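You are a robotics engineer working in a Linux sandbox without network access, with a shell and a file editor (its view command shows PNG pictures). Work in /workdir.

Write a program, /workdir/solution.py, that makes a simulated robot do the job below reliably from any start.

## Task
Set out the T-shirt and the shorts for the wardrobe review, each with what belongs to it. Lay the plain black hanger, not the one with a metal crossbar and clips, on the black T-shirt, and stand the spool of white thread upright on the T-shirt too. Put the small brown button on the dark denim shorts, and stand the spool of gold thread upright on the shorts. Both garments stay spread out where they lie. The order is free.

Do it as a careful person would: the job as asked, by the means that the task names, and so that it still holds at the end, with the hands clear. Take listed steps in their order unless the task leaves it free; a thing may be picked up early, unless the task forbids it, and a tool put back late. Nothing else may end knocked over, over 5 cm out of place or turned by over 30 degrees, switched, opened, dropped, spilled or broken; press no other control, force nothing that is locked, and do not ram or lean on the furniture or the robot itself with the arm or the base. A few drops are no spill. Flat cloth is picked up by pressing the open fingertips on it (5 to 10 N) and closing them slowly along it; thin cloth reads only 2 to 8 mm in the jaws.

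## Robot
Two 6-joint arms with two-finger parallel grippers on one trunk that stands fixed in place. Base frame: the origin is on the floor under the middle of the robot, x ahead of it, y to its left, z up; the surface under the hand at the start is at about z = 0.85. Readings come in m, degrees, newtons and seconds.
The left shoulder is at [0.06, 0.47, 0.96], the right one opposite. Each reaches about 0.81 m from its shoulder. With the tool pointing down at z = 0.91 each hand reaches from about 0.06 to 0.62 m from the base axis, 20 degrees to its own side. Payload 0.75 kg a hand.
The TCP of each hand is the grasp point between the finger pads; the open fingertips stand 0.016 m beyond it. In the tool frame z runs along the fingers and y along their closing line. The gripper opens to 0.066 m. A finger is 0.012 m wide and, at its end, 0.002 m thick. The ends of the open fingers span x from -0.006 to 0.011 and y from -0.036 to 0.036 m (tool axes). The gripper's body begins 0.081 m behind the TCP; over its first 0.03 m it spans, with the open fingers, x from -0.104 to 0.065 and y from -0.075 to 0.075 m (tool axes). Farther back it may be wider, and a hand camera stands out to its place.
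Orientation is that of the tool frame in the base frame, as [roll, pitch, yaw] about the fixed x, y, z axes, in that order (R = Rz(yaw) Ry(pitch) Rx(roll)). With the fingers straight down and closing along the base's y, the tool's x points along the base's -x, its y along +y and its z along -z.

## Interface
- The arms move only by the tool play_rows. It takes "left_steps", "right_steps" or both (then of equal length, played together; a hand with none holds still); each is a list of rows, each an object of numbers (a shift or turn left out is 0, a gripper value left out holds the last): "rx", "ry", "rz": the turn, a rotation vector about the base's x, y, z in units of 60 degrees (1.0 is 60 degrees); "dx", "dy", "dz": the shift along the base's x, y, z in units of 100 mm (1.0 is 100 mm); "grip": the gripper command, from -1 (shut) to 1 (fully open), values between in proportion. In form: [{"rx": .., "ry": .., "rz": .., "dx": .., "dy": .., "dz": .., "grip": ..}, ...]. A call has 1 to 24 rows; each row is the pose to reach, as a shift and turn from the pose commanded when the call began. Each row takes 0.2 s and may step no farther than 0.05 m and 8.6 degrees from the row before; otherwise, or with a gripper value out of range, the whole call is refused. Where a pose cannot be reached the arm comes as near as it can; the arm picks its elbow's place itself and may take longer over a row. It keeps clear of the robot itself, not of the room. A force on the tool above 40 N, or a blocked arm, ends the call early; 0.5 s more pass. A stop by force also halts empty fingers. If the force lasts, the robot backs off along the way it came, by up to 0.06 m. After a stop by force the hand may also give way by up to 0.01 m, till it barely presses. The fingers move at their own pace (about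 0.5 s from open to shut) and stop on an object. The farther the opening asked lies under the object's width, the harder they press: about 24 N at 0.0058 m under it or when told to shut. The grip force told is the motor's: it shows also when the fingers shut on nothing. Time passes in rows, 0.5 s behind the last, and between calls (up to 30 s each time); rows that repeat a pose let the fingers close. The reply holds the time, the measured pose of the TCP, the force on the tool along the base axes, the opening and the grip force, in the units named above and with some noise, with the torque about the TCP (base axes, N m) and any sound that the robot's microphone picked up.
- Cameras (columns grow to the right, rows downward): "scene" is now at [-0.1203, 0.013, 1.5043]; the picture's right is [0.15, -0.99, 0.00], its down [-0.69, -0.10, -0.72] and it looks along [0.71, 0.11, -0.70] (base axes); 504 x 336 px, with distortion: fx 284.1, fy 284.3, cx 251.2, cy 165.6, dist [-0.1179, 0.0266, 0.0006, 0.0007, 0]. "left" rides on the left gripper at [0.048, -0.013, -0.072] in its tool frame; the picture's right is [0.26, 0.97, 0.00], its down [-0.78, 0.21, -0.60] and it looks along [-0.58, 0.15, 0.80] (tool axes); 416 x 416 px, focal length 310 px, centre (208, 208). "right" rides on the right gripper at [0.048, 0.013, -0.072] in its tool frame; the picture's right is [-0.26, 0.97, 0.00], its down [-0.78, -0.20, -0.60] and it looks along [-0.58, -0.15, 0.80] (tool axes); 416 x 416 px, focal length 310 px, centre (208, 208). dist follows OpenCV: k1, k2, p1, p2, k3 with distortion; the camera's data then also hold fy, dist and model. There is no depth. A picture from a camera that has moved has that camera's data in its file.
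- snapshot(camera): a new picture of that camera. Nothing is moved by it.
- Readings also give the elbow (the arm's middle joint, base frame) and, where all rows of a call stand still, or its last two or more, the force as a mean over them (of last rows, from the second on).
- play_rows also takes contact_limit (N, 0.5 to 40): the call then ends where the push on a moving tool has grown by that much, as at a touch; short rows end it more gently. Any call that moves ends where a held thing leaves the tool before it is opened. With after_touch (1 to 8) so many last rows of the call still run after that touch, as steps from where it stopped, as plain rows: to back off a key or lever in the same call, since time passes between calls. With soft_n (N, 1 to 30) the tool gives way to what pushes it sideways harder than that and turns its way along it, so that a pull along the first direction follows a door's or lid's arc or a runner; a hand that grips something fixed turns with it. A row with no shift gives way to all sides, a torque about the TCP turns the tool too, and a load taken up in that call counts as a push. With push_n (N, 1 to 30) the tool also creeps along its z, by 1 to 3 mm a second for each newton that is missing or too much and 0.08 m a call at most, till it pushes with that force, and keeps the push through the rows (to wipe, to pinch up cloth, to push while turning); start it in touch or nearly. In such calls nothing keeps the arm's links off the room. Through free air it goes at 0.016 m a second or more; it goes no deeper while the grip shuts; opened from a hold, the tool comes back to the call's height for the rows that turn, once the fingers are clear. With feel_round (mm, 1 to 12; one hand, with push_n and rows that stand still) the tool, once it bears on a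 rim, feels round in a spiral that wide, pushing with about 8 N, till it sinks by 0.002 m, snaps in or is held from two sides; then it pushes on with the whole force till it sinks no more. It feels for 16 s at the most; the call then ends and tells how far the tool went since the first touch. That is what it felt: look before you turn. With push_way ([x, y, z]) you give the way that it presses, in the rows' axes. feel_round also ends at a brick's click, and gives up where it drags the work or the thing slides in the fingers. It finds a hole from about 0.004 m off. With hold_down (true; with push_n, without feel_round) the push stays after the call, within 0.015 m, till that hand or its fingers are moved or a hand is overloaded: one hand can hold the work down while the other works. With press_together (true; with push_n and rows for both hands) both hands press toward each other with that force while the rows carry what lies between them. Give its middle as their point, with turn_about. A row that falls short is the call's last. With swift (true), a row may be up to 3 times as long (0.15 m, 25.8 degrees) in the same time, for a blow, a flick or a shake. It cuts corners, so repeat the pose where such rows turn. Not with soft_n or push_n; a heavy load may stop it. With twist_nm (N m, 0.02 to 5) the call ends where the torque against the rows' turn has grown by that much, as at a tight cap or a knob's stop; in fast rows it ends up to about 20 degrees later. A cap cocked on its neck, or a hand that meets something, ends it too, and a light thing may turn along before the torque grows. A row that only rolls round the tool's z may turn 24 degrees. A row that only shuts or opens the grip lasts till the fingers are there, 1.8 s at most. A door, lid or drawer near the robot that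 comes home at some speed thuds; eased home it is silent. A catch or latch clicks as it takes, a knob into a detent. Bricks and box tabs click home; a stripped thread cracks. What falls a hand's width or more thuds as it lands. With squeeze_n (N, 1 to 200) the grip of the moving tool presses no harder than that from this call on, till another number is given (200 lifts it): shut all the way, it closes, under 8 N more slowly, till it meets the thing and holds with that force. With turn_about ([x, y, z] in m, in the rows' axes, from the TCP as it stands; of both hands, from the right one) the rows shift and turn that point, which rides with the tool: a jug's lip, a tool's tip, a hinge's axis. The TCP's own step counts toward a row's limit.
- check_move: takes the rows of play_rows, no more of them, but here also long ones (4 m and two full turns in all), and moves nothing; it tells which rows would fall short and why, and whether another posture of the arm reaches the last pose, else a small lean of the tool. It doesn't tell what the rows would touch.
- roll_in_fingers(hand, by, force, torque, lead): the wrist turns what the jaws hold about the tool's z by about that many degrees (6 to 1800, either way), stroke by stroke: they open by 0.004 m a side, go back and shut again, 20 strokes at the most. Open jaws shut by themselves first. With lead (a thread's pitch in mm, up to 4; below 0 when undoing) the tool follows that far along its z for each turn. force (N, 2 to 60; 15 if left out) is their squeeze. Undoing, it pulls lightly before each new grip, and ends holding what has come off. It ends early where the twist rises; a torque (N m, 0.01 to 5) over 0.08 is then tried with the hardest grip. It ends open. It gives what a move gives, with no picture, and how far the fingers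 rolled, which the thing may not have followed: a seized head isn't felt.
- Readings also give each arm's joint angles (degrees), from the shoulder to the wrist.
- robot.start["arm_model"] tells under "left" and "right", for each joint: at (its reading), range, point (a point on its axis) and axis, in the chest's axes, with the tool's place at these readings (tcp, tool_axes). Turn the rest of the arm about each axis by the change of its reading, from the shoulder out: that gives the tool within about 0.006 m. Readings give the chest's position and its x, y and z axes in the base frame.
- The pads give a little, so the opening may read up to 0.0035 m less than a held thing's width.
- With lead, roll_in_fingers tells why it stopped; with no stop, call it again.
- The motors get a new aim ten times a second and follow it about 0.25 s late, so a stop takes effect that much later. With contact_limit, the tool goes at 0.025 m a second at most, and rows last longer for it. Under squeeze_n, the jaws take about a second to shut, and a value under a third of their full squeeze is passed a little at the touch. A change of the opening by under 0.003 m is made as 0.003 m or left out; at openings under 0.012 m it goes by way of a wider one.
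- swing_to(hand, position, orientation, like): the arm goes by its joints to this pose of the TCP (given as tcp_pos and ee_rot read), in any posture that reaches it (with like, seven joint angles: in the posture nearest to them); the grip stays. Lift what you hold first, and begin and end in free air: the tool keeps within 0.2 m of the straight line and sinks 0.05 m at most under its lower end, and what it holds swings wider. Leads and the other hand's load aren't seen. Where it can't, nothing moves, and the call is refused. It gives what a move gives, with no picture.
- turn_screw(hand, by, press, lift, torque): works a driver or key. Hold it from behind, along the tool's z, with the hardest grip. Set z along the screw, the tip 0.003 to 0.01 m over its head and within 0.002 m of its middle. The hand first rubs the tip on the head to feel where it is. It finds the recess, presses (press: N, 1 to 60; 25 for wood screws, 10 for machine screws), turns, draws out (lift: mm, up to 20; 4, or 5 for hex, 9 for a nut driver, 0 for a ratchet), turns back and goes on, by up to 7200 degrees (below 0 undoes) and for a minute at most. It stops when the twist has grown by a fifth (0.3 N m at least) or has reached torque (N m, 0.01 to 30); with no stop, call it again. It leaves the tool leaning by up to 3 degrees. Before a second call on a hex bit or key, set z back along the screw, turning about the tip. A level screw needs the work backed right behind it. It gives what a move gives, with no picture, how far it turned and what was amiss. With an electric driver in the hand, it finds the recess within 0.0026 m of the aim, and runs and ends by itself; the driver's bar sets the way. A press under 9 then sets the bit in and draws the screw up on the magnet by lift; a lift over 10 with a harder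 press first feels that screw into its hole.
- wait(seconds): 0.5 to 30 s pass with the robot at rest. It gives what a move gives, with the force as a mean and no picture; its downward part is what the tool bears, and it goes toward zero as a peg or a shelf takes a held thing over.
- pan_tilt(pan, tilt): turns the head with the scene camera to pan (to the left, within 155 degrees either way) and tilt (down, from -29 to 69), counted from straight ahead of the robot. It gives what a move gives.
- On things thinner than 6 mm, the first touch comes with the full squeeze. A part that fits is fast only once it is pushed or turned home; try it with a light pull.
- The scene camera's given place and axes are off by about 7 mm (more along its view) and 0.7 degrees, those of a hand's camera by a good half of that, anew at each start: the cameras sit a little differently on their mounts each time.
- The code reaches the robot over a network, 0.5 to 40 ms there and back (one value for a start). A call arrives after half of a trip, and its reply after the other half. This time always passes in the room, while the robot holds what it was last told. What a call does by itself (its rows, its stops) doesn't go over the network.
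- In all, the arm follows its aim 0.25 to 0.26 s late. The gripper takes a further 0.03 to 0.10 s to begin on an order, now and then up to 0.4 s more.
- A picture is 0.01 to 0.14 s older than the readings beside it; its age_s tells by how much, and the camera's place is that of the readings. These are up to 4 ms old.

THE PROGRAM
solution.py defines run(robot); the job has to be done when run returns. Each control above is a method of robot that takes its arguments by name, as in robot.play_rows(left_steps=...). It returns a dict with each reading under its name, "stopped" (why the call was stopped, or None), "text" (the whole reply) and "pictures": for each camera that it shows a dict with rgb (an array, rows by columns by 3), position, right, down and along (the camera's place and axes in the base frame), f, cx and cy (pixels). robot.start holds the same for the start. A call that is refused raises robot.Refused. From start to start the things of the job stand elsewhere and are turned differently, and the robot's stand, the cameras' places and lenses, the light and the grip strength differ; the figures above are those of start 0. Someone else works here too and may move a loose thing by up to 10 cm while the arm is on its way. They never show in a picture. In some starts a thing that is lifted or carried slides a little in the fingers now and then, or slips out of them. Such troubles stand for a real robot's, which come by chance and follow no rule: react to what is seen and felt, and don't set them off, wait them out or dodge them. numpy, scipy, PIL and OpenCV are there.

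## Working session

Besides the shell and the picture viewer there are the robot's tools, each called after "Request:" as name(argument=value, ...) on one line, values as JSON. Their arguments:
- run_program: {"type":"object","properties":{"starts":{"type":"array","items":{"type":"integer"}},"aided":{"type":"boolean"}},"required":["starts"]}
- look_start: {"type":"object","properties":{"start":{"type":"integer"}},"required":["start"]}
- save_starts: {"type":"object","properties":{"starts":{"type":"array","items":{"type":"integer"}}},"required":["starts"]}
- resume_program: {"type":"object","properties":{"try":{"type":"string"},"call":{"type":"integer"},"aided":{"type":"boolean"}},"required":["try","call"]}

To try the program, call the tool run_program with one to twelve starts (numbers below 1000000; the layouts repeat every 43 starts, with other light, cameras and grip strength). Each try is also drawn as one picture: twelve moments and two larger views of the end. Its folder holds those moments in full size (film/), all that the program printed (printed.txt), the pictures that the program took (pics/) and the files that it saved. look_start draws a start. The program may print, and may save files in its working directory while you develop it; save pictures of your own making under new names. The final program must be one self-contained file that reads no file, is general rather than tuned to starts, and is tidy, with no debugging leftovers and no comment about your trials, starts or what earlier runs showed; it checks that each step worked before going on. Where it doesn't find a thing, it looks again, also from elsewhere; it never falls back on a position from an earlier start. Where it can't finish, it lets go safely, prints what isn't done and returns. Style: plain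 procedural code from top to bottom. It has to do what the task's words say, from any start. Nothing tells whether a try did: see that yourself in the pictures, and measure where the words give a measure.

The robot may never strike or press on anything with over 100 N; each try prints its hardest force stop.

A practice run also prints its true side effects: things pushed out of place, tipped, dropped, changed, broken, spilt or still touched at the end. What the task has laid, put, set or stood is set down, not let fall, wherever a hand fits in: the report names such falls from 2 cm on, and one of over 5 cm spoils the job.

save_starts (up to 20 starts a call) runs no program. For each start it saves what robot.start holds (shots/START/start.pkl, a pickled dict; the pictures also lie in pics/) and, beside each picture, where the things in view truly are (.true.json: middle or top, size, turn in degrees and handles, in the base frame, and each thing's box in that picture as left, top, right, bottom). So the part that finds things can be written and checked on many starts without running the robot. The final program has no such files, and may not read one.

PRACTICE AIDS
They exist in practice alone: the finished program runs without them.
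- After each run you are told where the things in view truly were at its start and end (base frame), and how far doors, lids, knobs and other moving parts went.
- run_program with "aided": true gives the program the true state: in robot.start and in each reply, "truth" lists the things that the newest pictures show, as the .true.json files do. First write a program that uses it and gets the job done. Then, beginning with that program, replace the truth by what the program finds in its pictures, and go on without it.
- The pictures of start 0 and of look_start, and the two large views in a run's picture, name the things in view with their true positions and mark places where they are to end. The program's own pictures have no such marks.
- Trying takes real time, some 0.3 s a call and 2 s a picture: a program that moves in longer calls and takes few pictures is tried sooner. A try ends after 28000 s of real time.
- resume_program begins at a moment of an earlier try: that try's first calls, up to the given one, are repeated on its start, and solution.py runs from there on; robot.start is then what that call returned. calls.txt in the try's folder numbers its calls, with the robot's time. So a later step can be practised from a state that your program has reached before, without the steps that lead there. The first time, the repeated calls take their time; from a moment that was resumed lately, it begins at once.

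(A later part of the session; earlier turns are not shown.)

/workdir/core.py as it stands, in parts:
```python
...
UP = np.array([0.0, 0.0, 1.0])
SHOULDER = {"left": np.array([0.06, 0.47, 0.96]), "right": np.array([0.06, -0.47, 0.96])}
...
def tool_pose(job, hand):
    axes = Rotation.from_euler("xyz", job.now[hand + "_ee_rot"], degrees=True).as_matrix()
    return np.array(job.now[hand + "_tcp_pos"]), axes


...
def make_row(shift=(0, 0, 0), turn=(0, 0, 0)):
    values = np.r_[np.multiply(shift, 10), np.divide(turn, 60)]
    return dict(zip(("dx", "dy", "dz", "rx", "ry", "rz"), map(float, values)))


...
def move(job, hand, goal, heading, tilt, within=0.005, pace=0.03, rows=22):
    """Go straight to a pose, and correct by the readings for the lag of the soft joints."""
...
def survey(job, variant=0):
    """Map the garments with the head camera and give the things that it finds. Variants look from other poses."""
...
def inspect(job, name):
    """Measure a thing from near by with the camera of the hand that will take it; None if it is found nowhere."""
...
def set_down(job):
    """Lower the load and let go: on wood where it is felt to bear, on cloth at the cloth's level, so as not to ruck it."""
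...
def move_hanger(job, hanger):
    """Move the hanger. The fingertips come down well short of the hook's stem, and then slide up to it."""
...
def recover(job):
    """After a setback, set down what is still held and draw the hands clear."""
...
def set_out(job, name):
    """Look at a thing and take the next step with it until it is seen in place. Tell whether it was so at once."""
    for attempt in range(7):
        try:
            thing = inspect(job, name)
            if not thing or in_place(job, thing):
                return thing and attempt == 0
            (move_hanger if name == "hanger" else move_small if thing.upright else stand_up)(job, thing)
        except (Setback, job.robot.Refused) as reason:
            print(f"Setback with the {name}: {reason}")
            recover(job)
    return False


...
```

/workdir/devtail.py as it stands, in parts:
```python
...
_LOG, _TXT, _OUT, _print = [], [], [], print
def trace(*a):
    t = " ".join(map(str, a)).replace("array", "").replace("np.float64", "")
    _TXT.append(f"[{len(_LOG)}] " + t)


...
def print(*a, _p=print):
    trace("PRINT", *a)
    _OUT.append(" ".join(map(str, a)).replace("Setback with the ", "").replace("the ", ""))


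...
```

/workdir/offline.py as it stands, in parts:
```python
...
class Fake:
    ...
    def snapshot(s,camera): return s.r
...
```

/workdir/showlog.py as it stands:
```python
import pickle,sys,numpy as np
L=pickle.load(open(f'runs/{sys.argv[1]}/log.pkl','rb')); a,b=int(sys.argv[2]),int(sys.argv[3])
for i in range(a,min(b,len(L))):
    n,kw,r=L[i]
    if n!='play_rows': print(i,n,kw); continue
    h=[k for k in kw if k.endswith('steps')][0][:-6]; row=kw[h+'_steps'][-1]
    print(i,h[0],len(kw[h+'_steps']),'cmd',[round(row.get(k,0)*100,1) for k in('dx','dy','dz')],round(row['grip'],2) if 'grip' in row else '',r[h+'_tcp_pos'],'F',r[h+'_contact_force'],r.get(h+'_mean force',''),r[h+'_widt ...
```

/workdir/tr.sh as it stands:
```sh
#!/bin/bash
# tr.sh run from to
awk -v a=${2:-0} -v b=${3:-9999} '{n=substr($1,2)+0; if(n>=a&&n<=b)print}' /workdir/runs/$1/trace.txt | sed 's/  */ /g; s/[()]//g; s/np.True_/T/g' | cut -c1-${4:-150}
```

```bash
cd /workdir && for r in 015_start3 015_start8 015_start1 015_start5; do echo == $r; awk '/seen white/{exit} /MARK|miss|PRINT/' runs/$r/trace.txt | sed 's/  */ /g; s/[()]//g; s/Setback with the//' | cut -c1-125; done; grep -h -B0 "white spool\|leg" runs/015_start1/trace.txt | awk '/closed white/{f=1} f' | head -12 | sed 's/  */ /g; s/[()]//g' | cut -c1-110
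```

```text
== 015_start3
[32] miss [ 0.0036 -0.0022 -0.0001] 12
[34] MARK closed hanger 0.0152 [ 0.4692 -0.0634 0.8668] [[ -2.2, 6.4, -12.8], 90, [0.85, 0.859]]
[35] PRINT  hanger: stopped in row 4 right hand: the held thing left the tool; the commanded pose is now the measured one
[63] miss [ 0.0043 -0.002 -0.0001] 10
[65] MARK closed hanger 0.0152 [ 0.4571 -0.0577 0.8664] [[ -2.1, 8.7, -12.4], 90, [0.85, 0.858]]
[67] PRINT  hanger: stopped in row 3 right hand: the held thing left the tool; the commanded pose is now the measured one
[94] miss [ 0.0031 -0.0019 0. ] 12
[96] MARK closed hanger 0.0152 [ 0.4504 -0.0458 0.8667] [[ -2.4, 8.8, -12.7], 91, [0.848, 0.86]]
[97] PRINT  hanger: stopped in row 4 right hand: the held thing left the tool; the commanded pose is now the measured one
[124] miss [ 0.002 -0.0003 -0.0001] 12
[126] MARK closed hanger 0.0152 [ 0.4431 -0.0406 0.8664] [[ -3.1, 6.6, -12.4], 91, [0.848, 0.86]]
[139] MARK carried [ 0.5867 -0.5683 0.9036] [[ 7.3, 9.3, -18.6], 90, [0.867, 0.902]]
[146] MARK release [ 0.5881 -0.5702 0.8765] [[ 7.9, 9.2, -18.5], 91, [0.85, 0.866]]
== 015_start8
[33] miss [ 0.002 -0.0005 -0.0001] 20
[35] MARK closed hanger 0.0152 [ 0.4595 -0.0245 0.8654] [[ -1.5, 18.5, -11.4], 90, [0.85, 0.858]]
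[39] PRINT  hanger: stopped in row 6 right hand: the held thing left the tool; the commanded pose is now the measured one
[66] miss [ 0.0018 0.0002 -0.0002] 12
[68] MARK closed hanger 0.0152 [ 0.4737 -0.0659 0.8656] [[ -0.7, 14.9, -11.6], 90, [0.849, 0.859]]
[79] MARK carried [ 0.5867 -0.531 0.9028] [[ 10.3, 7. , -17.8], 86, [0.863, 0.908]]
[87] MARK release [ 0.5901 -0.5335 0.8758] [[ 10.9, 6.5, -16.8], 89, [0.852, 0.866]]
== 015_start1
[30] miss [ 0.0017 -0.0005 -0.0001] 20
[32] MARK closed hanger 0.015 [ 0.4653 -0.0293 0.8664] [[ -3.3, 21.3, -12.4], 90, [0.85, 0.858]]
[43] MARK carried [ 0.5482 -0.4846 0.916 ] [[ 13.8, 5.6, -14. ], 87, [0.891, 0.913]]
[52] MARK release [ 0.5531 -0.4869 0.877 ] [[ 13.9, 4.9, -14. ], 86, [0.852, 0.874]]
== 015_start5
[30] miss [ 0.0034 -0.0023 0.0002] 24
[32] MARK closed hanger 0.0152 [ 0.4615 -0.0127 0.8688] [[ 1.5, 8.7, -14.8], 90, [0.849, 0.859]]
[42] MARK carried [ 0.5744 -0.5316 0.9123] [[ 12.6, 10.6, -14.3], 90, [0.892, 0.904]]
[49] MARK release [ 0.5774 -0.532 0.8806] [[ 12.6, 10. , -14.6], 90, [0.859, 0.874]]
[67] MARK closed white spool 0.024 [ 0.6637 -0.0548 0.8754] [[-6.7, -0.2, -4.4], 0, [0.85, 0.892]]
[71] leg [ 0.6021 -0.0896 0.9123] 0.024 [35.0, 38.3, 0.0, 75.4, 0.5, 15.4, -0.8]
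[72] leg [ 0.5384 -0.1245 0.9105] 0.024 [35.6, 26.2, 0.0, 97.1, 5.3, 6.4, -5.7]
--
[114] seen white spool [ 0.5349, -0.1344, 0.8717], [0.01, 0.03, 1. ], 0.97 1.0
[116] seen white spool [ 0.5385, -0.131 , 0.87 ], [0.01, 0.03, 1. ], 0.97 1.0
[118] seen white spool [ 0.5404, -0.13 , 0.8704], [0.02, 0.03, 1. ], 0.98 1.0
[121] MARK closed white spool 0.024 [ 0.5424 -0.13 0.8798] [[-5.4, 2. , -8.8], 0, [0.85, 0.892]]
[126] leg [ 0.5023 -0.1759 0.9158] 0.024 [33.6, 32.9, 0.0, 69.8, 0.0, 70.0, 0.1]
[127] leg [ 0.4629 -0.2297 0.9131] 0.024 [30.8, 21.5, 0.0, 89.1, 0.0, 62.8, -0.1]
[128] leg [ 0.4224 -0.2792 0.9125] 0.024 [27.8, 11.1, 0.0, 104.9, -0.2, 57.1, 0.1]
[129] leg [ 0.3819 -0.3275 0.9112] 0.024 [23.8, 1.6, 0.0, 118.0, 0.2, 53.7, -0.2]
```

```bash
cd /workdir && python3 - <<'EOF'
import pickle,cv2,numpy as np
ims=[]
for run,idx in (('015_start3',[34,65,96,126,139]),('015_start8',[35,68,79]),('015_start1',[32]),('015_start5',[32])):
    L=pickle.load(open(f'runs/{run}/log.pkl','rb'))
    for i in idx:
        i-=1
        assert L[i][0]=='snapshot'
        im=L[i][2]['pictures']['right']['rgb'][90:250,130:290,::-1]
        im=(255*(im/255.)**0.55).astype(np.uint8); im=cv2.resize(im,None,fx=1.7,fy=1.7,interpolation=cv2.INTER_CUBIC)
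        cv2.putText(im,f'{run[4:]}:{i}',(3,14),0,.5,(0,0,255),1); ims.append(im)
cv2.imwrite('tmp/a.png',np.vstack([np.hstack(ims[:5]),np.hstack(ims[5:])]))
EOF
python3 showlog.py 015_start3 21 38 | cut -c1-125;  python3 showlog.py 015_start8 33 41 | cut -c1-125
```

```text
21 r 2 cmd [-0.0, -0.0, -2.0]  [0.4727, -0.0769, 0.8706] F [2.9, 1.9, 4.8]  0.0462 
22 r 2 cmd [-0.0, -0.0, -2.0]  [0.4727, -0.0765, 0.8687] F [3.5, 1.3, 5.7]  0.0462 
23 r 2 cmd [-0.4, -0.5, -2.0]  [0.4726, -0.0769, 0.8674] F [7.6, 5.5, 9.2]  0.0459 
24 r 2 cmd [-0.3, -0.3, -2.0]  [0.4728, -0.0769, 0.8673] F [10.1, 8.5, 11.5]  0.0455 
25 r 2 cmd [-0.0, -0.0, -2.0]  [0.4728, -0.077, 0.8673] F [11.1, 9.2, 13.8]  0.0455 
26 r 2 cmd [-0.0, -0.0, -2.0]  [0.4729, -0.077, 0.8672] F [10.0, 7.9, 15.5]  0.0455 
27 snapshot {'camera': 'right'}
28 r 4 cmd [-2.9, 8.8, 0.0]  [0.4737, -0.0755, 0.8672] F [-17.9, -20.1, 8.7]  0.0455 
29 r 3 cmd [-3.7, 7.3, 0.0]  [0.474, -0.0714, 0.8672] F [-15.9, -20.9, 8.2]  0.0459 
30 r 3 cmd [-4.0, 3.2, 0.0]  [0.4739, -0.0709, 0.8672] F [-1.0, -12.2, 11.2]  0.0462 
31 r 2 cmd [-3.9, 2.7, 0.0]  [0.4736, -0.0704, 0.8671] F [-2.7, -12.7, 10.4]  0.0465 
32 r 8 cmd [0, 0, 0] -1.0 [0.4692, -0.0634, 0.8668] F [2.6, -4.6, 9.2] [3.59, -5.52, 9.71] 0.0152 
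33 snapshot {'camera': 'right'}
34 r 4 cmd [0.0, 0.0, 38.0]  [0.4559, -0.0586, 0.8832] F [0.0, 0.3, -0.1]  0.0 stopped in row 4 (right hand): the held thing 
35 r 6 cmd [1.6, -5.8, 59.7]  [0.4553, -0.0631, 0.9245] F [-0.6, 0.3, -8.2]  0.0 
36 r 3 cmd [2.2, -1.3, 18.4]  [0.4588, -0.0641, 0.9424] F [-1.8, -0.3, -8.8]  0.0 
37 r 3 cmd [0, 0, 0] 1.0 [0.4591, -0.0636, 0.948] F [-4.4, -3.1, -6.8] [1.66, 2.6, -5.61] 0.066 
33 r 8 cmd [0, 0, 0] -1.0 [0.4595, -0.0245, 0.8654] F [-5.6, -9.4, 7.8] [-8.65, -13.54, 7.61] 0.0152 
34 snapshot {'camera': 'right'}
35 r 4 cmd [0.0, 0.0, 38.0]  [0.454, -0.024, 0.8784] F [1.1, 0.6, -4.7]  0.0152 
36 r 3 cmd [5.5, -0.5, 25.0]  [0.4584, -0.0226, 0.8931] F [-4.3, -2.2, -9.0]  0.0152 
37 r 2 cmd [1.1, -1.9, 10.3]  [0.4611, -0.0231, 0.9082] F [19.6, 19.0, -1.1]  0.0152 
38 r 6 cmd [20.8, -84.8, -4.8]  [0.4806, -0.1067, 0.9099] F [-2.9, -2.4, 0.5]  0.0 stopped in row 6 (right hand): the held th
39 r 5 cmd [-2.0, -10.7, 59.0]  [0.478, -0.1157, 0.9514] F [-2.9, -0.4, -10.1]  0.0 
40 r 3 cmd [0.6, -1.7, 17.5]  [0.48, -0.1174, 0.9685] F [-0.4, 1.0, -8.7]  0.0 
```

View /workdir/tmp/a.png

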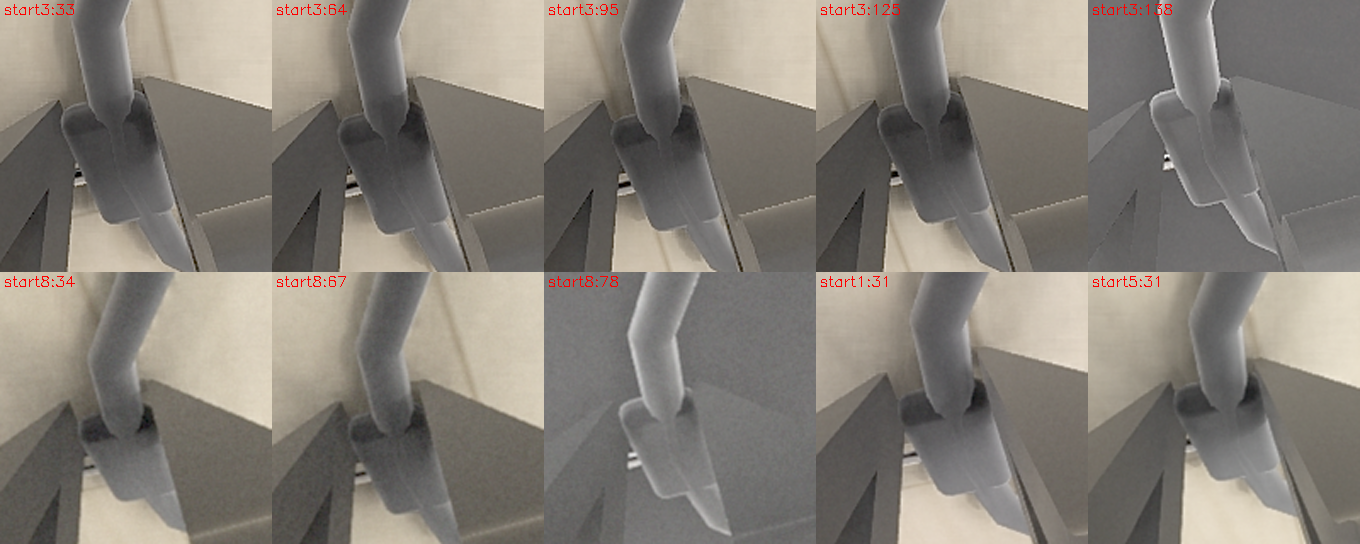

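```bash
cd /workdir && cat > exp1.py <<'EOF'

def _run(robot):
    job = SimpleNamespace(robot=robot, now=robot.start, parked=set())
    hand = "right"
    job.now = robot.wait(seconds=0.5)
    def tr():
        T = {t["name"]: t for t in robot.snapshot(camera=hand)["truth"]}
        g = T["T-shirt hanger"]
        p = tool_pose(job, hand)[0]
        trace(round(job.now["time"]), p, g["tilt"], g["yaw"], (1000 * (g["centre"] - p)).round(), g["foot_top_z"], job.now[hand + "_width"], job.now[hand + "_grasp_force"])
    tr()
    for i in range(10):
        job.now = robot.play_rows(right_steps=[make_row([0, 0, 0.0025]), make_row([0, 0, 0.005])])
        tr()
    for i in range(4):
        job.now = robot.wait(seconds=4)
        tr()
EOF
cat core.py devtail.py exp1.py > solution.py
```

```text
(no output)
```

Request:
resume_program(try="015_start3", call=33, aided=true)

```text
start 3: the program ran to its end; ended at 81 s after 30 calls; force stops 0; side effects: tee hanger is still touched; picture: runs/016_start3/film.png
truly, at the start (base frame, m): T-shirt hanger middle [0.466, -0.06, 0.854], turned -90.0 degrees; black T-shirt middle [0.548, -0.52, 0.852], its own corners (two of the hem, then the upper outer ends) [[0.26, -0.285, 0.852], [0.26, -0.755, 0.852], [0.728, -0.83, 0.851], [0.728, -0.211, 0.851]], the middle of its top edge [0.812, -0.52, 0.852], 100% lying open; thread spool middle [0.702, -0.116, 0.871], turned -119.0 degrees; button middle [0.298, 0.391, 0.852], turned -5.0 degrees; denim shorts middle [0.649, 0.3, 0.853], its own corners (two of the hem, then the upper outer ends) [[0.463, 0.563, 0.852], [0.463, 0.037, 0.852], [0.837, 0.101, 0.855], [0.837, 0.498, 0.859]], the middle of its top edge [0.837, 0.3, 0.852], 100% lying open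; gold topstitching thread middle [0.378, 0.396, 0.871], turned 100.0 degrees
truly, at the end (base frame, m): T-shirt hanger middle [0.453, -0.05, 0.881], turned -88.0 degrees; black T-shirt middle [0.548, -0.52, 0.852], its own corners (two of the hem, then the upper outer ends) [[0.26, -0.285, 0.852], [0.26, -0.755, 0.852], [0.728, -0.83, 0.851], [0.728, -0.211, 0.851]], the middle of its top edge [0.812, -0.52, 0.852], 100% lying open; button middle [0.298, 0.391, 0.852], turned -5.0 degrees; denim shorts middle [0.649, 0.3, 0.853], its own corners (two of the hem, then the upper outer ends) [[0.463, 0.563, 0.852], [0.463, 0.037, 0.852], [0.837, 0.101, 0.855], [0.837, 0.498, 0.859]], the middle of its top edge [0.837, 0.3, 0.852], 100% lying open; gold topstitching thread middle [0.378, 0.396, 0.871], turned 100.0 degrees
```

```bash
cd /workdir && ./tr.sh $(ls runs | tail -1)
```

```text
[3] 53 [ 0.4686 -0.0627 0.8665] 90 -89.0 [ -2. 7. -13.] [0.85, 0.859] 0.0152 33.1
[5] 54 [ 0.4679 -0.0624 0.8669] 90 -89.0 [ -2. 6. -13.] [0.849, 0.859] 0.0152 32.8
[7] 55 [ 0.4602 -0.0585 0.8668] 91 -88.0 [ -2. 7. -13.] [0.847, 0.861] 0.0152 33.1
[9] 56 [ 0.4567 -0.0582 0.8694] 90 -88.0 [ -3. 6. -14.] [0.851, 0.86] 0.0152 33.1
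[11] 57 [ 0.4563 -0.0583 0.8717] 90 -88.0 [ -2. 6. -14.] [0.852, 0.863] 0.0152 33.4
[13] 58 [ 0.4564 -0.058 0.8752] 91 -88.0 [ -2. 7. -14.] [0.855, 0.867] 0.0152 32.8
[15] 59 [ 0.4563 -0.0576 0.8788] 91 -88.0 [ -2. 7. -14.] [0.858, 0.871] 0.0152 33.0
[17] 60 [ 0.4553 -0.058 0.8802] 91 -88.0 [ -2. 6. -14.] [0.858, 0.874] 0.0152 32.8
[19] 61 [ 0.4551 -0.0584 0.8826] 91 -88.0 [ -2. 6. -14.] [0.86, 0.877] 0.0152 33.0
[21] 62 [ 0.455 -0.0581 0.8862] 91 -88.0 [ -2. 6. -14.] [0.863, 0.881] 0.0152 32.8
[23] 63 [ 0.4556 -0.0578 0.8907] 91 -88.0 [ -3. 6. -14.] [0.868, 0.886] 0.0152 33.6
[25] 67 [ 0.4559 -0.0572 0.8921] 91 -88.0 [ -3. 6. -14.] [0.869, 0.887] 0.0152 33.2
[27] 72 [ 0.4556 -0.057 0.893 ] 91 -88.0 [ -3. 6. -14.] [0.871, 0.887] 0.0152 33.1
[29] 76 [ 0.456 -0.0567 0.8939] 91 -88.0 [ -3. 6. -14.] [0.872, 0.888] 0.0152 33.2
[31] 81 [ 0.456 -0.0563 0.8946] 91 -88.0 [ -3. 6. -14.] [0.873, 0.889] 0.0152 32.9
```

```bash
cd /workdir && cat > exp1.py <<'EOF'

def _run(robot):
    job = SimpleNamespace(robot=robot, now=robot.start, parked=set())
    hand = "right"
    job.now = robot.wait(seconds=0.5)
    def tr():
        T = {t["name"]: t for t in robot.snapshot(camera=hand)["truth"]}
        g = T["T-shirt hanger"]
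        p = tool_pose(job, hand)[0]
        trace(round(job.now["time"]), p, g["tilt"], g["yaw"], (1000 * (g["centre"] - p)).round(), g["foot_top_z"], job.now[hand + "_width"], job.now["stopped"])
    tr()
    for i in range(3):
        job.now = robot.play_rows(right_steps=[make_row([0, 0, 0.0025]), make_row([0, 0, 0.005])])
    tr()
    job.now = robot.play_rows(right_steps=[make_row([0, 0, 0.038 * k]) for k in (1/3, 2/3, 1, 1)])
    tr()
    for i in range(8):
        job.now = robot.play_rows(right_steps=[make_row([0, -0.08 * k * (-1) ** i, 0]) for k in (1/4, 2/4, 3/4, 1, 1)])
        tr()
EOF
cat core.py devtail.py exp1.py > solution.py
```

```text
(no output)
```

Request:
resume_program(try="015_start3", call=33, aided=true)

```text
start 3: the program ran to its end; ended at 70 s after 24 calls; force stops 0; side effects: none; picture: runs/017_start3/film.png
truly, at the start (base frame, m): T-shirt hanger middle [0.466, -0.06, 0.854], turned -90.0 degrees; black T-shirt middle [0.548, -0.52, 0.852], its own corners (two of the hem, then the upper outer ends) [[0.26, -0.285, 0.852], [0.26, -0.755, 0.852], [0.728, -0.83, 0.851], [0.728, -0.211, 0.851]], the middle of its top edge [0.812, -0.52, 0.852], 100% lying open; thread spool middle [0.702, -0.116, 0.871], turned -119.0 degrees; button middle [0.298, 0.391, 0.852], turned -5.0 degrees; denim shorts middle [0.649, 0.3, 0.853], its own corners (two of the hem, then the upper outer ends) [[0.463, 0.563, 0.852], [0.463, 0.037, 0.852], [0.837, 0.101, 0.855], [0.837, 0.498, 0.859]], the middle of its top edge [0.837, 0.3, 0.852], 100% lying open; gold topstitching thread middle [0.378, 0.396, 0.871], turned 100.0 degrees
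truly, at the end (base frame, m): T-shirt hanger middle [0.444, -0.075, 0.854], turned -88.0 degrees; black T-shirt middle [0.548, -0.52, 0.852], its own corners (two of the hem, then the upper outer ends) [[0.26, -0.285, 0.852], [0.26, -0.755, 0.852], [0.728, -0.83, 0.851], [0.728, -0.211, 0.851]], the middle of its top edge [0.812, -0.52, 0.852], 100% lying open; button middle [0.298, 0.391, 0.852], turned -5.0 degrees; denim shorts middle [0.649, 0.3, 0.853], its own corners (two of the hem, then the upper outer ends) [[0.463, 0.563, 0.852], [0.463, 0.037, 0.852], [0.837, 0.101, 0.855], [0.837, 0.498, 0.859]], the middle of its top edge [0.837, 0.3, 0.852], 100% lying open; gold topstitching thread middle [0.378, 0.396, 0.871], turned 100.0 degrees
```

```bash
cd /workdir && ./tr.sh $(ls runs | tail -1)
```

```text
[3] 53 [ 0.4687 -0.0628 0.8666] 90 -89.0 [ -2. 7. -13.] [0.85, 0.859] 0.0152 None
[7] 56 [ 0.4569 -0.0582 0.868 ] 90 -88.0 [ -2. 6. -14.] [0.85, 0.858] 0.0152 None
[9] 57 [ 0.4555 -0.0581 0.8916] 91 -88.0 [ -3. 6. -14.] [0.868, 0.887] 0.0152 None
[11] 59 [ 0.4551 -0.1359 0.8917] 92 -88.0 [ -3. 7. -14.] [0.868, 0.887] 0.0152 None
[13] 60 [ 0.4574 -0.0568 0.9094] 90 -88.0 [-13. -18. -55.] [0.85, 0.858] 0.0 stopped in row 5 right hand: the held thing left the tool; the commanded 
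[15] 62 [ 0.4557 -0.1365 0.8998] 90 -88.0 [-12. 62. -46.] [0.85, 0.858] 0.0 None
[17] 64 [ 0.4573 -0.0582 0.9159] 90 -88.0 [-13. -17. -62.] [0.85, 0.858] 0.0 None
[19] 65 [ 0.4543 -0.1363 0.8996] 90 -88.0 [-10. 61. -46.] [0.85, 0.858] 0.0 None
[21] 67 [ 0.4569 -0.0575 0.9156] 90 -88.0 [-13. -17. -62.] [0.85, 0.858] 0.0 None
[23] 68 [ 0.4556 -0.1364 0.8991] 90 -88.0 [-12. 61. -45.] [0.85, 0.858] 0.0 None
[25] 70 [ 0.4573 -0.0586 0.916 ] 90 -88.0 [-13. -16. -62.] [0.85, 0.858] 0.0 None
```

```bash
cd /workdir && cat > marks.py <<'EOF'
import re,sys
for run in sys.argv[1:]:
    out=[];cur=''
    for l in open(f'runs/{run}/trace.txt'):
        l=re.sub(r'[()\[\],]',' ',l); w=l.split()
        if 'MARK' in w:
            k=w.index('MARK'); nums=[x for x in w[k+1:] if re.match(r'^-?\d',x)]
            if w[k+1]=='closed':
                if cur: out.append(cur)
                cur=f"{w[k+2][:4]} w{float(nums[0])*1000:.0f}"; nums=nums[1:]
            if len(nums)>=9: cur+=f" {w[k+1][:2]}({float(nums[3]):.0f},{float(nums[4]):.0f},{float(nums[5]):.0f} t{nums[6]} f{(float(nums[7])-.85)*1000:.0f})"
        elif 'PRINT' in w and 'Done.' not in w: cur+=' !'+('left' if 'left the tool' in l else ' '.join(w[-4:]))
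    print(run); print('\n'.join('  '+o for o in out+[cur]))
EOF
python3 marks.py 015_start3 015_start8 015_start5 015_start1 009_start1 010_start3 010_start8
```

```text
015_start3
  hang w15 cl(-2,6,-13 t90 f0) !left
  hang w15 cl(-2,9,-12 t90 f0) !left
  hang w15 cl(-2,9,-13 t91 f-2) !left
  hang w15 cl(-3,7,-12 t91 f-2) ca(7,9,-19 t90 f17) re(8,9,-18 t91 f0)
  whit w23 cl(0,-5,-22 t1 f0) ca(-1,-6,-22 t1 f34) re(-0,-7,-23 t2 f0)
  whit w25 cl(-5,-6,-11 t1 f1) ca(-4,-1,-11 t1 f32) re(-4,-1,-11 t2 f10)
  gold w24 cl(-3,0,-7 t0 f1) ca(-2,-0,-7 t0 f28) re(-3,0,-7 t0 f8)
  butt w20 cl(-6,1,-14 t0 f0) ca(-4,3,-14 t0 f27) re(-5,3,-15 t0 f8)
015_start8
  hang w15 cl(-2,18,-11 t90 f0) !left
  hang w15 cl(-1,15,-12 t90 f-1) ca(10,7,-18 t86 f13) re(11,6,-17 t89 f2)
  whit w24 cl(-9,-11,-12 t0 f0) ca(-12,-8,-15 t4 f26) re(-12,-9,-14 t5 f16)
  whit w24 cl(-4,0,-11 t0 f0) ca(-2,0,-12 t0 f29) re(-2,0,-12 t2 f8)
  gold w26 cl(5,4,-7 t1 f0) ca(-2,-0,-6 t1 f29) re(-2,-1,-6 t1 f9)
  butt w20 cl(-4,4,-15 t0 f0) ca(-4,2,-15 t2 f25) re(-4,2,-16 t3 f5)
015_start5
  hang w15 cl(2,9,-15 t90 f-1) ca(13,11,-14 t90 f42) re(13,10,-15 t90 f9) !seen where it was
  whit w24 cl(-4,-0,-12 t1 f0) ca(-3,-0,-12 t0 f32) re(-4,-0,-13 t2 f17)
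  whit w24 cl(-1,-9,-9 t0 f0) ca(-4,-3,-10 t0 f31) re(-4,-3,-10 t2 f8)
  gold w24 cl(-1,0,-7 t1 f0) ca(-1,-1,-7 t1 f27) re(-1,0,-7 t1 f9)
  butt w20 cl(-5,2,-15 t2 f0) ca(-2,1,-15 t2 f26) re(-3,2,-15 t2 f7)
015_start1
  hang w15 cl(-3,21,-12 t90 f0) ca(14,6,-14 t87 f41) re(14,5,-14 t86 f2)
  whit w24 cl(-7,-0,-4 t0 f0) ca(-5,-0,-4 t0 f35) re(-4,-4,-6 t2 f0)
  whit w24 cl(-5,2,-9 t0 f0) ca(-5,2,-8 t0 f32) re(-6,1,-9 t2 f9)
  gold w24 cl(-3,2,-9 t0 f0) ca(-3,0,-11 t3 f23) re(-2,0,-11 t3 f4)
  butt w20 cl(-8,5,-15 t0 f0) ca(-8,4,-15 t1 f27) re(-8,4,-15 t1 f7)Traceback (most recent call last):
  File "/workdir/marks.py", line 11, in <module>
    if len(nums)>=9: cur+=f" {w[k+1][:2]}({float(nums[3]):.0f},{float(nums[4]):.0f},{float(nums[5]):.0f} t{nums[6]} f{(float(nums[7])-.85)*1000:.0f})"
                                                                                     ~~~~~^^^^^^^^^
ValueError: could not convert string to float: "0.0122'"
```

```bash
cd /workdir && grep "closed hanger" runs/010_start3/trace.txt runs/010_start8/trace.txt | cut -c1-70; cat > exp1.py <<'EOF'

def _run(robot):
    job = SimpleNamespace(robot=robot, now=robot.start, parked=set())
    hand = "right"
    job.now = robot.wait(seconds=0.5)
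    out = []
    def tr():
        T = {t["name"]: t for t in robot.snapshot(camera=hand)["truth"]}
        g = T["T-shirt hanger"]
        p = tool_pose(job, hand)[0]
        out.append(f"{g['tilt']}/{1000 * (g['centre'] - p)[2]:.0f}/{1000*np.diff(g['foot_top_z'])[0]:.0f}")
    tr()
    for i in range(3):
        job.now = robot.play_rows(right_steps=[make_row([0, 0, 0.0025]), make_row([0, 0, 0.005])])
    job.now = robot.play_rows(right_steps=[make_row([0, 0, 0.05 * k]) for k in (1/3, 2/3, 1, 1)])
    tr()
    for i in range(24):
        job.now = robot.play_rows(right_steps=[make_row([0, -0.08 * k * (-1) ** i, 0]) for k in (1/4, 2/4, 3/4, 1, 1)])
        tr()
        if job.now["stopped"]: break
    print(" ".join(out), job.now[hand + "_grasp_force"])
EOF
cat core.py devtail.py exp1.py > solution.py
```

```text
runs/010_start3/trace.txt:[33] MARK closed hanger 0.0046 [ 0.3681 -0.0
runs/010_start8/trace.txt:[27] MARK closed hanger 0.005 [ 0.3662 -0.01
```

Request:
resume_program(try="010_start3", call=32, aided=true)

```text
start 3: the program ran to its end; ended at 92 s after 55 calls; force stops 0; side effects: tee hanger is still touched; tee hanger does not stay where it was left; picture: runs/018_start3/film.png
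truly, at the start (base frame, m): T-shirt hanger middle [0.466, -0.06, 0.854], turned -90.0 degrees; black T-shirt middle [0.548, -0.52, 0.852], its own corners (two of the hem, then the upper outer ends) [[0.26, -0.285, 0.852], [0.26, -0.755, 0.852], [0.728, -0.83, 0.851], [0.728, -0.211, 0.851]], the middle of its top edge [0.812, -0.52, 0.852], 100% lying open; thread spool middle [0.702, -0.116, 0.871], turned -119.0 degrees; button middle [0.298, 0.391, 0.852], turned -5.0 degrees; denim shorts middle [0.649, 0.3, 0.853], its own corners (two of the hem, then the upper outer ends) [[0.463, 0.563, 0.852], [0.463, 0.037, 0.852], [0.837, 0.101, 0.855], [0.837, 0.498, 0.859]], the middle of its top edge [0.837, 0.3, 0.852], 100% lying open; gold topstitching thread middle [0.378, 0.396, 0.871], turned 100.0 degrees
truly, at the end (base frame, m): T-shirt hanger middle [0.47, -0.064, 0.908], turned -91.0 degrees; black T-shirt middle [0.548, -0.52, 0.852], its own corners (two of the hem, then the upper outer ends) [[0.26, -0.285, 0.852], [0.26, -0.755, 0.852], [0.728, -0.83, 0.851], [0.728, -0.211, 0.851]], the middle of its top edge [0.812, -0.52, 0.852], 100% lying open; button middle [0.298, 0.391, 0.852], turned -5.0 degrees; denim shorts middle [0.649, 0.3, 0.853], its own corners (two of the hem, then the upper outer ends) [[0.463, 0.563, 0.852], [0.463, 0.037, 0.852], [0.837, 0.101, 0.855], [0.837, 0.498, 0.859]], the middle of its top edge [0.837, 0.3, 0.852], 100% lying open; gold topstitching thread middle [0.378, 0.396, 0.871], turned 100.0 degrees
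90/-10/8 92/-13/27 92/-13/21 91/-11/14 92/-14/21 91/-11/14 92/-14/22 91/-11/15 92/-14/22 91/-11/15 92/-15/24 91/-12/16 93/-15/24 91/-13/16 93/-16/25 92/-13/18 93/-15/26 92/-13/18 93/-16/26 92/-14/19 93/-16/27 92/-13/19 93/-17/27 92/-15/19 94/-17/28 92/-14/20 32.6 x1
```

```bash
cd /workdir && grep -h "has moved\|where it was" runs/0{09,10,14,15}*/trace.txt -H | grep -v "hanger:" | sed 's/runs.//; s/.trace.txt//; s/PRINT Setback with the//' | cut -c1-70; cat > exp1.py <<'EOF'

VARIANTS = [(None, 200), (0, 200), (None, 14), (24, 200)] * 2
def _run(robot):
    global deliver, hanger_tilt
    job = SimpleNamespace(robot=robot, now=robot.wait(seconds=0.5), wood={}, garments={}, things={}, load=None, parked=set(),
                          mount={hand: SimpleNamespace(lit=0, offset=np.zeros(3), quality=0) for hand in SHOULDER})
    job.things = survey(job)
    hand, plain = "right", hanger_tilt
    def tr():
        T = {t["name"]: t for t in robot.snapshot(camera=hand)["truth"]}
        g = T["T-shirt hanger"]
        out.append(f"{g['tilt']}/{1000 * (g['centre'] - tool_pose(job, hand)[0])[2]:.0f}")
    def shake(job, **kw):
        load = job.load
        out.append(f"t{load.tilt:.0f} F{job.now[hand + '_grasp_force']:.0f} w{load.opening*1000:.1f}")
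        tr()
        move(job, hand, load.place + 0.04 * UP, load.heading, load.tilt, within=0.006, pace=0.015)
        tr()
        for i in range(8):
            move(job, hand, load.place + 0.04 * UP + [0, -0.08 * (i % 2 == 0), 0], load.heading, load.tilt, within=0.012, pace=0.02)
            if i % 4 == 3: tr()
        set_down(job)
    deliver = shake
    for tilt, squeeze in VARIANTS:
        out = []
        hanger_tilt = plain if tilt is None else lambda *a: tilt
        try:
            hanger = inspect(job, "hanger")
            job.now = robot.play_rows(right_steps=[make_row()], squeeze_n=squeeze)
            move_hanger(job, hanger)
        except Setback as e:
            out.append(str(e)[33:60])
            recover(job)
        _print(" ".join(out))
EOF
cat core.py devtail.py exp1.py > solution.py
```

```text
009_start1:[43] PRINT Setback: the white spool has moved
009_start1:[57] PRINT Setback: the gold spool has moved
009_start10:[52] PRINT Setback: the white spool has moved
010_start10:[59]  white spool: the white spool has moved
010_start3:[94]  gold spool: the gold spool has moved
010_start5:[56]  white spool: the white spool has moved
010_start6:[227]  white spool: the white spool has moved
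010_start6:[234]  white spool: the white spool has moved
010_start6:[241]  white spool: the white spool has moved
010_start6:[247]  white spool: the white spool has moved
014_start3:[151]  white spool: the white spool is not where it was
014_start6:[140]  button: the button is not where it was
015_start5:[63]  white spool: the white spool is not seen where it was
```

Request:
resume_program(try="010_start3", call=1, aided=true)

```text
start 3: the program ran to its end; ended at 523 s after 499 calls; force stops 0; side effects: none; picture: runs/019_start3/film.png
truly, at the start (base frame, m): T-shirt hanger middle [0.466, -0.06, 0.854], turned -90.0 degrees; black T-shirt middle [0.548, -0.52, 0.852], its own corners (two of the hem, then the upper outer ends) [[0.26, -0.285, 0.852], [0.26, -0.755, 0.852], [0.728, -0.83, 0.851], [0.728, -0.211, 0.851]], the middle of its top edge [0.812, -0.52, 0.852], 100% lying open; thread spool middle [0.702, -0.116, 0.871], turned -119.0 degrees; button middle [0.298, 0.391, 0.852], turned -5.0 degrees; denim shorts middle [0.649, 0.3, 0.853], its own corners (two of the hem, then the upper outer ends) [[0.463, 0.563, 0.852], [0.463, 0.037, 0.852], [0.837, 0.101, 0.855], [0.837, 0.498, 0.859]], the middle of its top edge [0.837, 0.3, 0.852], 100% lying open; gold topstitching thread middle [0.378, 0.396, 0.871], turned 100.0 degrees
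truly, at the end (base frame, m): T-shirt hanger middle [0.455, -0.029, 0.854], turned -83.0 degrees; black T-shirt middle [0.548, -0.52, 0.852], its own corners (two of the hem, then the upper outer ends) [[0.26, -0.285, 0.852], [0.26, -0.755, 0.852], [0.728, -0.83, 0.851], [0.728, -0.211, 0.851]], the middle of its top edge [0.812, -0.52, 0.852], 100% lying open; thread spool middle [0.702, -0.116, 0.871], turned -119.0 degrees; button middle [0.298, 0.391, 0.852], turned -5.0 degrees; denim shorts middle [0.649, 0.3, 0.853], its own corners (two of the hem, then the upper outer ends) [[0.463, 0.563, 0.852], [0.463, 0.037, 0.852], [0.837, 0.101, 0.854], [0.837, 0.498, 0.859]], the middle of its top edge [0.837, 0.3, 0.852], 100% lying open; gold topstitching thread middle [0.378, 0.396, 0.871], turned 100.0 degrees
t13 F33 w15.2 91/-13 91/-13 91/-13 91/-13
t1 F34 w15.2 91/-11 91/-11 91/-11 91/-11
t15 F12 w15.5 90/-13 91/-13 90/-13 90/-13
t25 F33 w15.2 90/-13 91/-14 90/-13 90/-17
t19 F33 w15.2 91/-13 e held thing left the tool;
t0 F33 w15.2 90/-11 90/-11 89/-12 89/-11
s place
t25 F33 w15.2 91/-13 90/-14 90/-13 91/-14
While getting clear: right hand does not get to its place x1
```

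```bash
cd /workdir && grep -n "miss\|PRINT\|closed" runs/019_start3/trace.txt | sed 's/  */ /g; s/[()]//g' | cut -c1-110 | tail -12; python3 - <<'EOF'
import pickle
L=pickle.load(open('/workdir/runs/019_start3/log.pkl','rb'))
import re
i=[int(m) for m in re.findall(r'\[(\d+)\] PRINT',open('/workdir/runs/019_start3/trace.txt').read())]
print(i)
import subprocess
print(subprocess.run(f'python3 showlog.py 019_start3 {i[0]-16} {i[0]+3} | cut -c1-110',shell=True,capture_output=True,text=True).stdout)
EOF
```

```text
12:[115] MARK closed hanger 0.0152 [ 0.4639 -0.0515 0.8648] [[ -1.9, 2.5, -10.8], 91, [0.848, 0.86]]
17:[189] miss [ 0.0027 -0.0005 0. ] 14
18:[191] MARK closed hanger 0.0155 [ 0.4674 -0.0545 0.8665] [[ -2.4, 8.5, -12.5], 90, [0.85, 0.858]]
23:[268] miss [ 0.0034 -0.0006 -0.0001] 24
24:[270] MARK closed hanger 0.0152 [ 0.4689 -0.0511 0.8674] [[ -2.9, 10.1, -13.4], 90, [0.85, 0.858]]
29:[347] miss [ 0.0021 -0.0009 0.0001] 18
30:[349] MARK closed hanger 0.0152 [ 0.4635 -0.0418 0.8672] [[ -3.5, 8.8, -13.2], 91, [0.848, 0.86]]
34:[376] miss [-0.0001 0.0015 0.0002] 0
35:[378] MARK closed hanger 0.0152 [ 0.4631 -0.0342 0.8649] [[ -3.1, 2.2, -10.9], 90, [0.849, 0.859]]
37:[424] PRINT While getting clear: the right hand does not get to its place
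41:[449] miss [ 0.0019 0.0002 -0.0001] 24
42:[451] MARK closed hanger 0.0152 [ 0.4569 -0.0407 0.8668] [[ -3.9, 10.7, -12.8], 91, [0.848, 0.86]]
[424]
408 r 2 cmd [0.2, -0.3, -2.0]  [0.4627, -0.041, 0.8931] F [13.9, 13.6, 0.0]  0.0149 
409 r 2 cmd [0.4, -0.1, -2.0]  [0.4621, -0.0415, 0.8865] F [17.6, 18.2, -1.7]  0.0149 
410 r 2 cmd [0.6, 0.1, -2.0]  [0.462, -0.0416, 0.881] F [21.2, 21.8, -1.4]  0.0149 
411 r 2 cmd [0.7, 0.1, -2.0]  [0.4621, -0.0414, 0.8794] F [20.8, 21.9, -1.9]  0.0149 
412 r 2 cmd [0.6, 0.0, -2.0]  [0.4622, -0.0414, 0.8769] F [20.9, 23.1, -1.1]  0.0149 
413 r 2 cmd [0.6, 0.0, -2.0]  [0.4637, -0.0396, 0.8848] F [12.1, 12.7, 0.1]  0.0149 
414 snapshot {'camera': 'right'}
415 r 8 cmd [0, 0, 0] -0.05 [0.4637, -0.0402, 0.8826] F [-0.5, -0.9, -3.9] [7.36, 8.15, -2.36] 0.031 
416 r 6 cmd [0.1, 0.0, 60.0]  [0.4638, -0.04, 0.9106] F [-1.6, -1.2, 0.9]  0.031 
417 r 4 cmd [0.0, -0.2, 32.0]  [0.4635, -0.0403, 0.9103] F [5.2, 5.8, 1.6]  0.031 
418 r 4 cmd [0.3, 0.1, 32.3]  [0.462, -0.0419, 0.9017] F [12.6, 13.8, -1.0]  0.031 
419 r 4 cmd [1.8, 1.7, 40.9]  [0.4619, -0.0419, 0.9147] F [-0.2, -0.9, -3.0]  0.031 
420 r 6 cmd [-0.1, -0.2, 60.0]  [0.4617, -0.0423, 0.9153] F [1.3, 2.0, -3.9]  0.031 
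421 r 5 cmd [0.1, 0.2, 59.4]  [0.4593, -0.0448, 0.9149] F [3.1, 3.5, -6.0]  0.031 
422 r 5 cmd [2.5, 2.7, 59.8]  [0.4584, -0.0453, 0.9197] F [4.1, 4.4, -5.5]  0.031 
423 r 5 cmd [3.4, 3.2, 55.0]  [0.4586, -0.0456, 0.9258] F [4.4, 4.2, -6.2]  0.031 
424 r 3 cmd [0, 0, 0] 1.0 [0.4584, -0.0459, 0.9278] F [3.8, 4.5, -6.2] [3.44, 4.24, -5.89] 0.066 
425 r 5 cmd [-41.1, -43.7, 72.2]  [0.4203, -0.0857, 1.0065] F [22.0, 23.2, 6.5]  0.066 
426 r 5 cmd [6.8, -85.7, 13.2]  [0.4266, -0.1727, 1.0237] F [17.1, 13.9, 5.2]  0.066 
```

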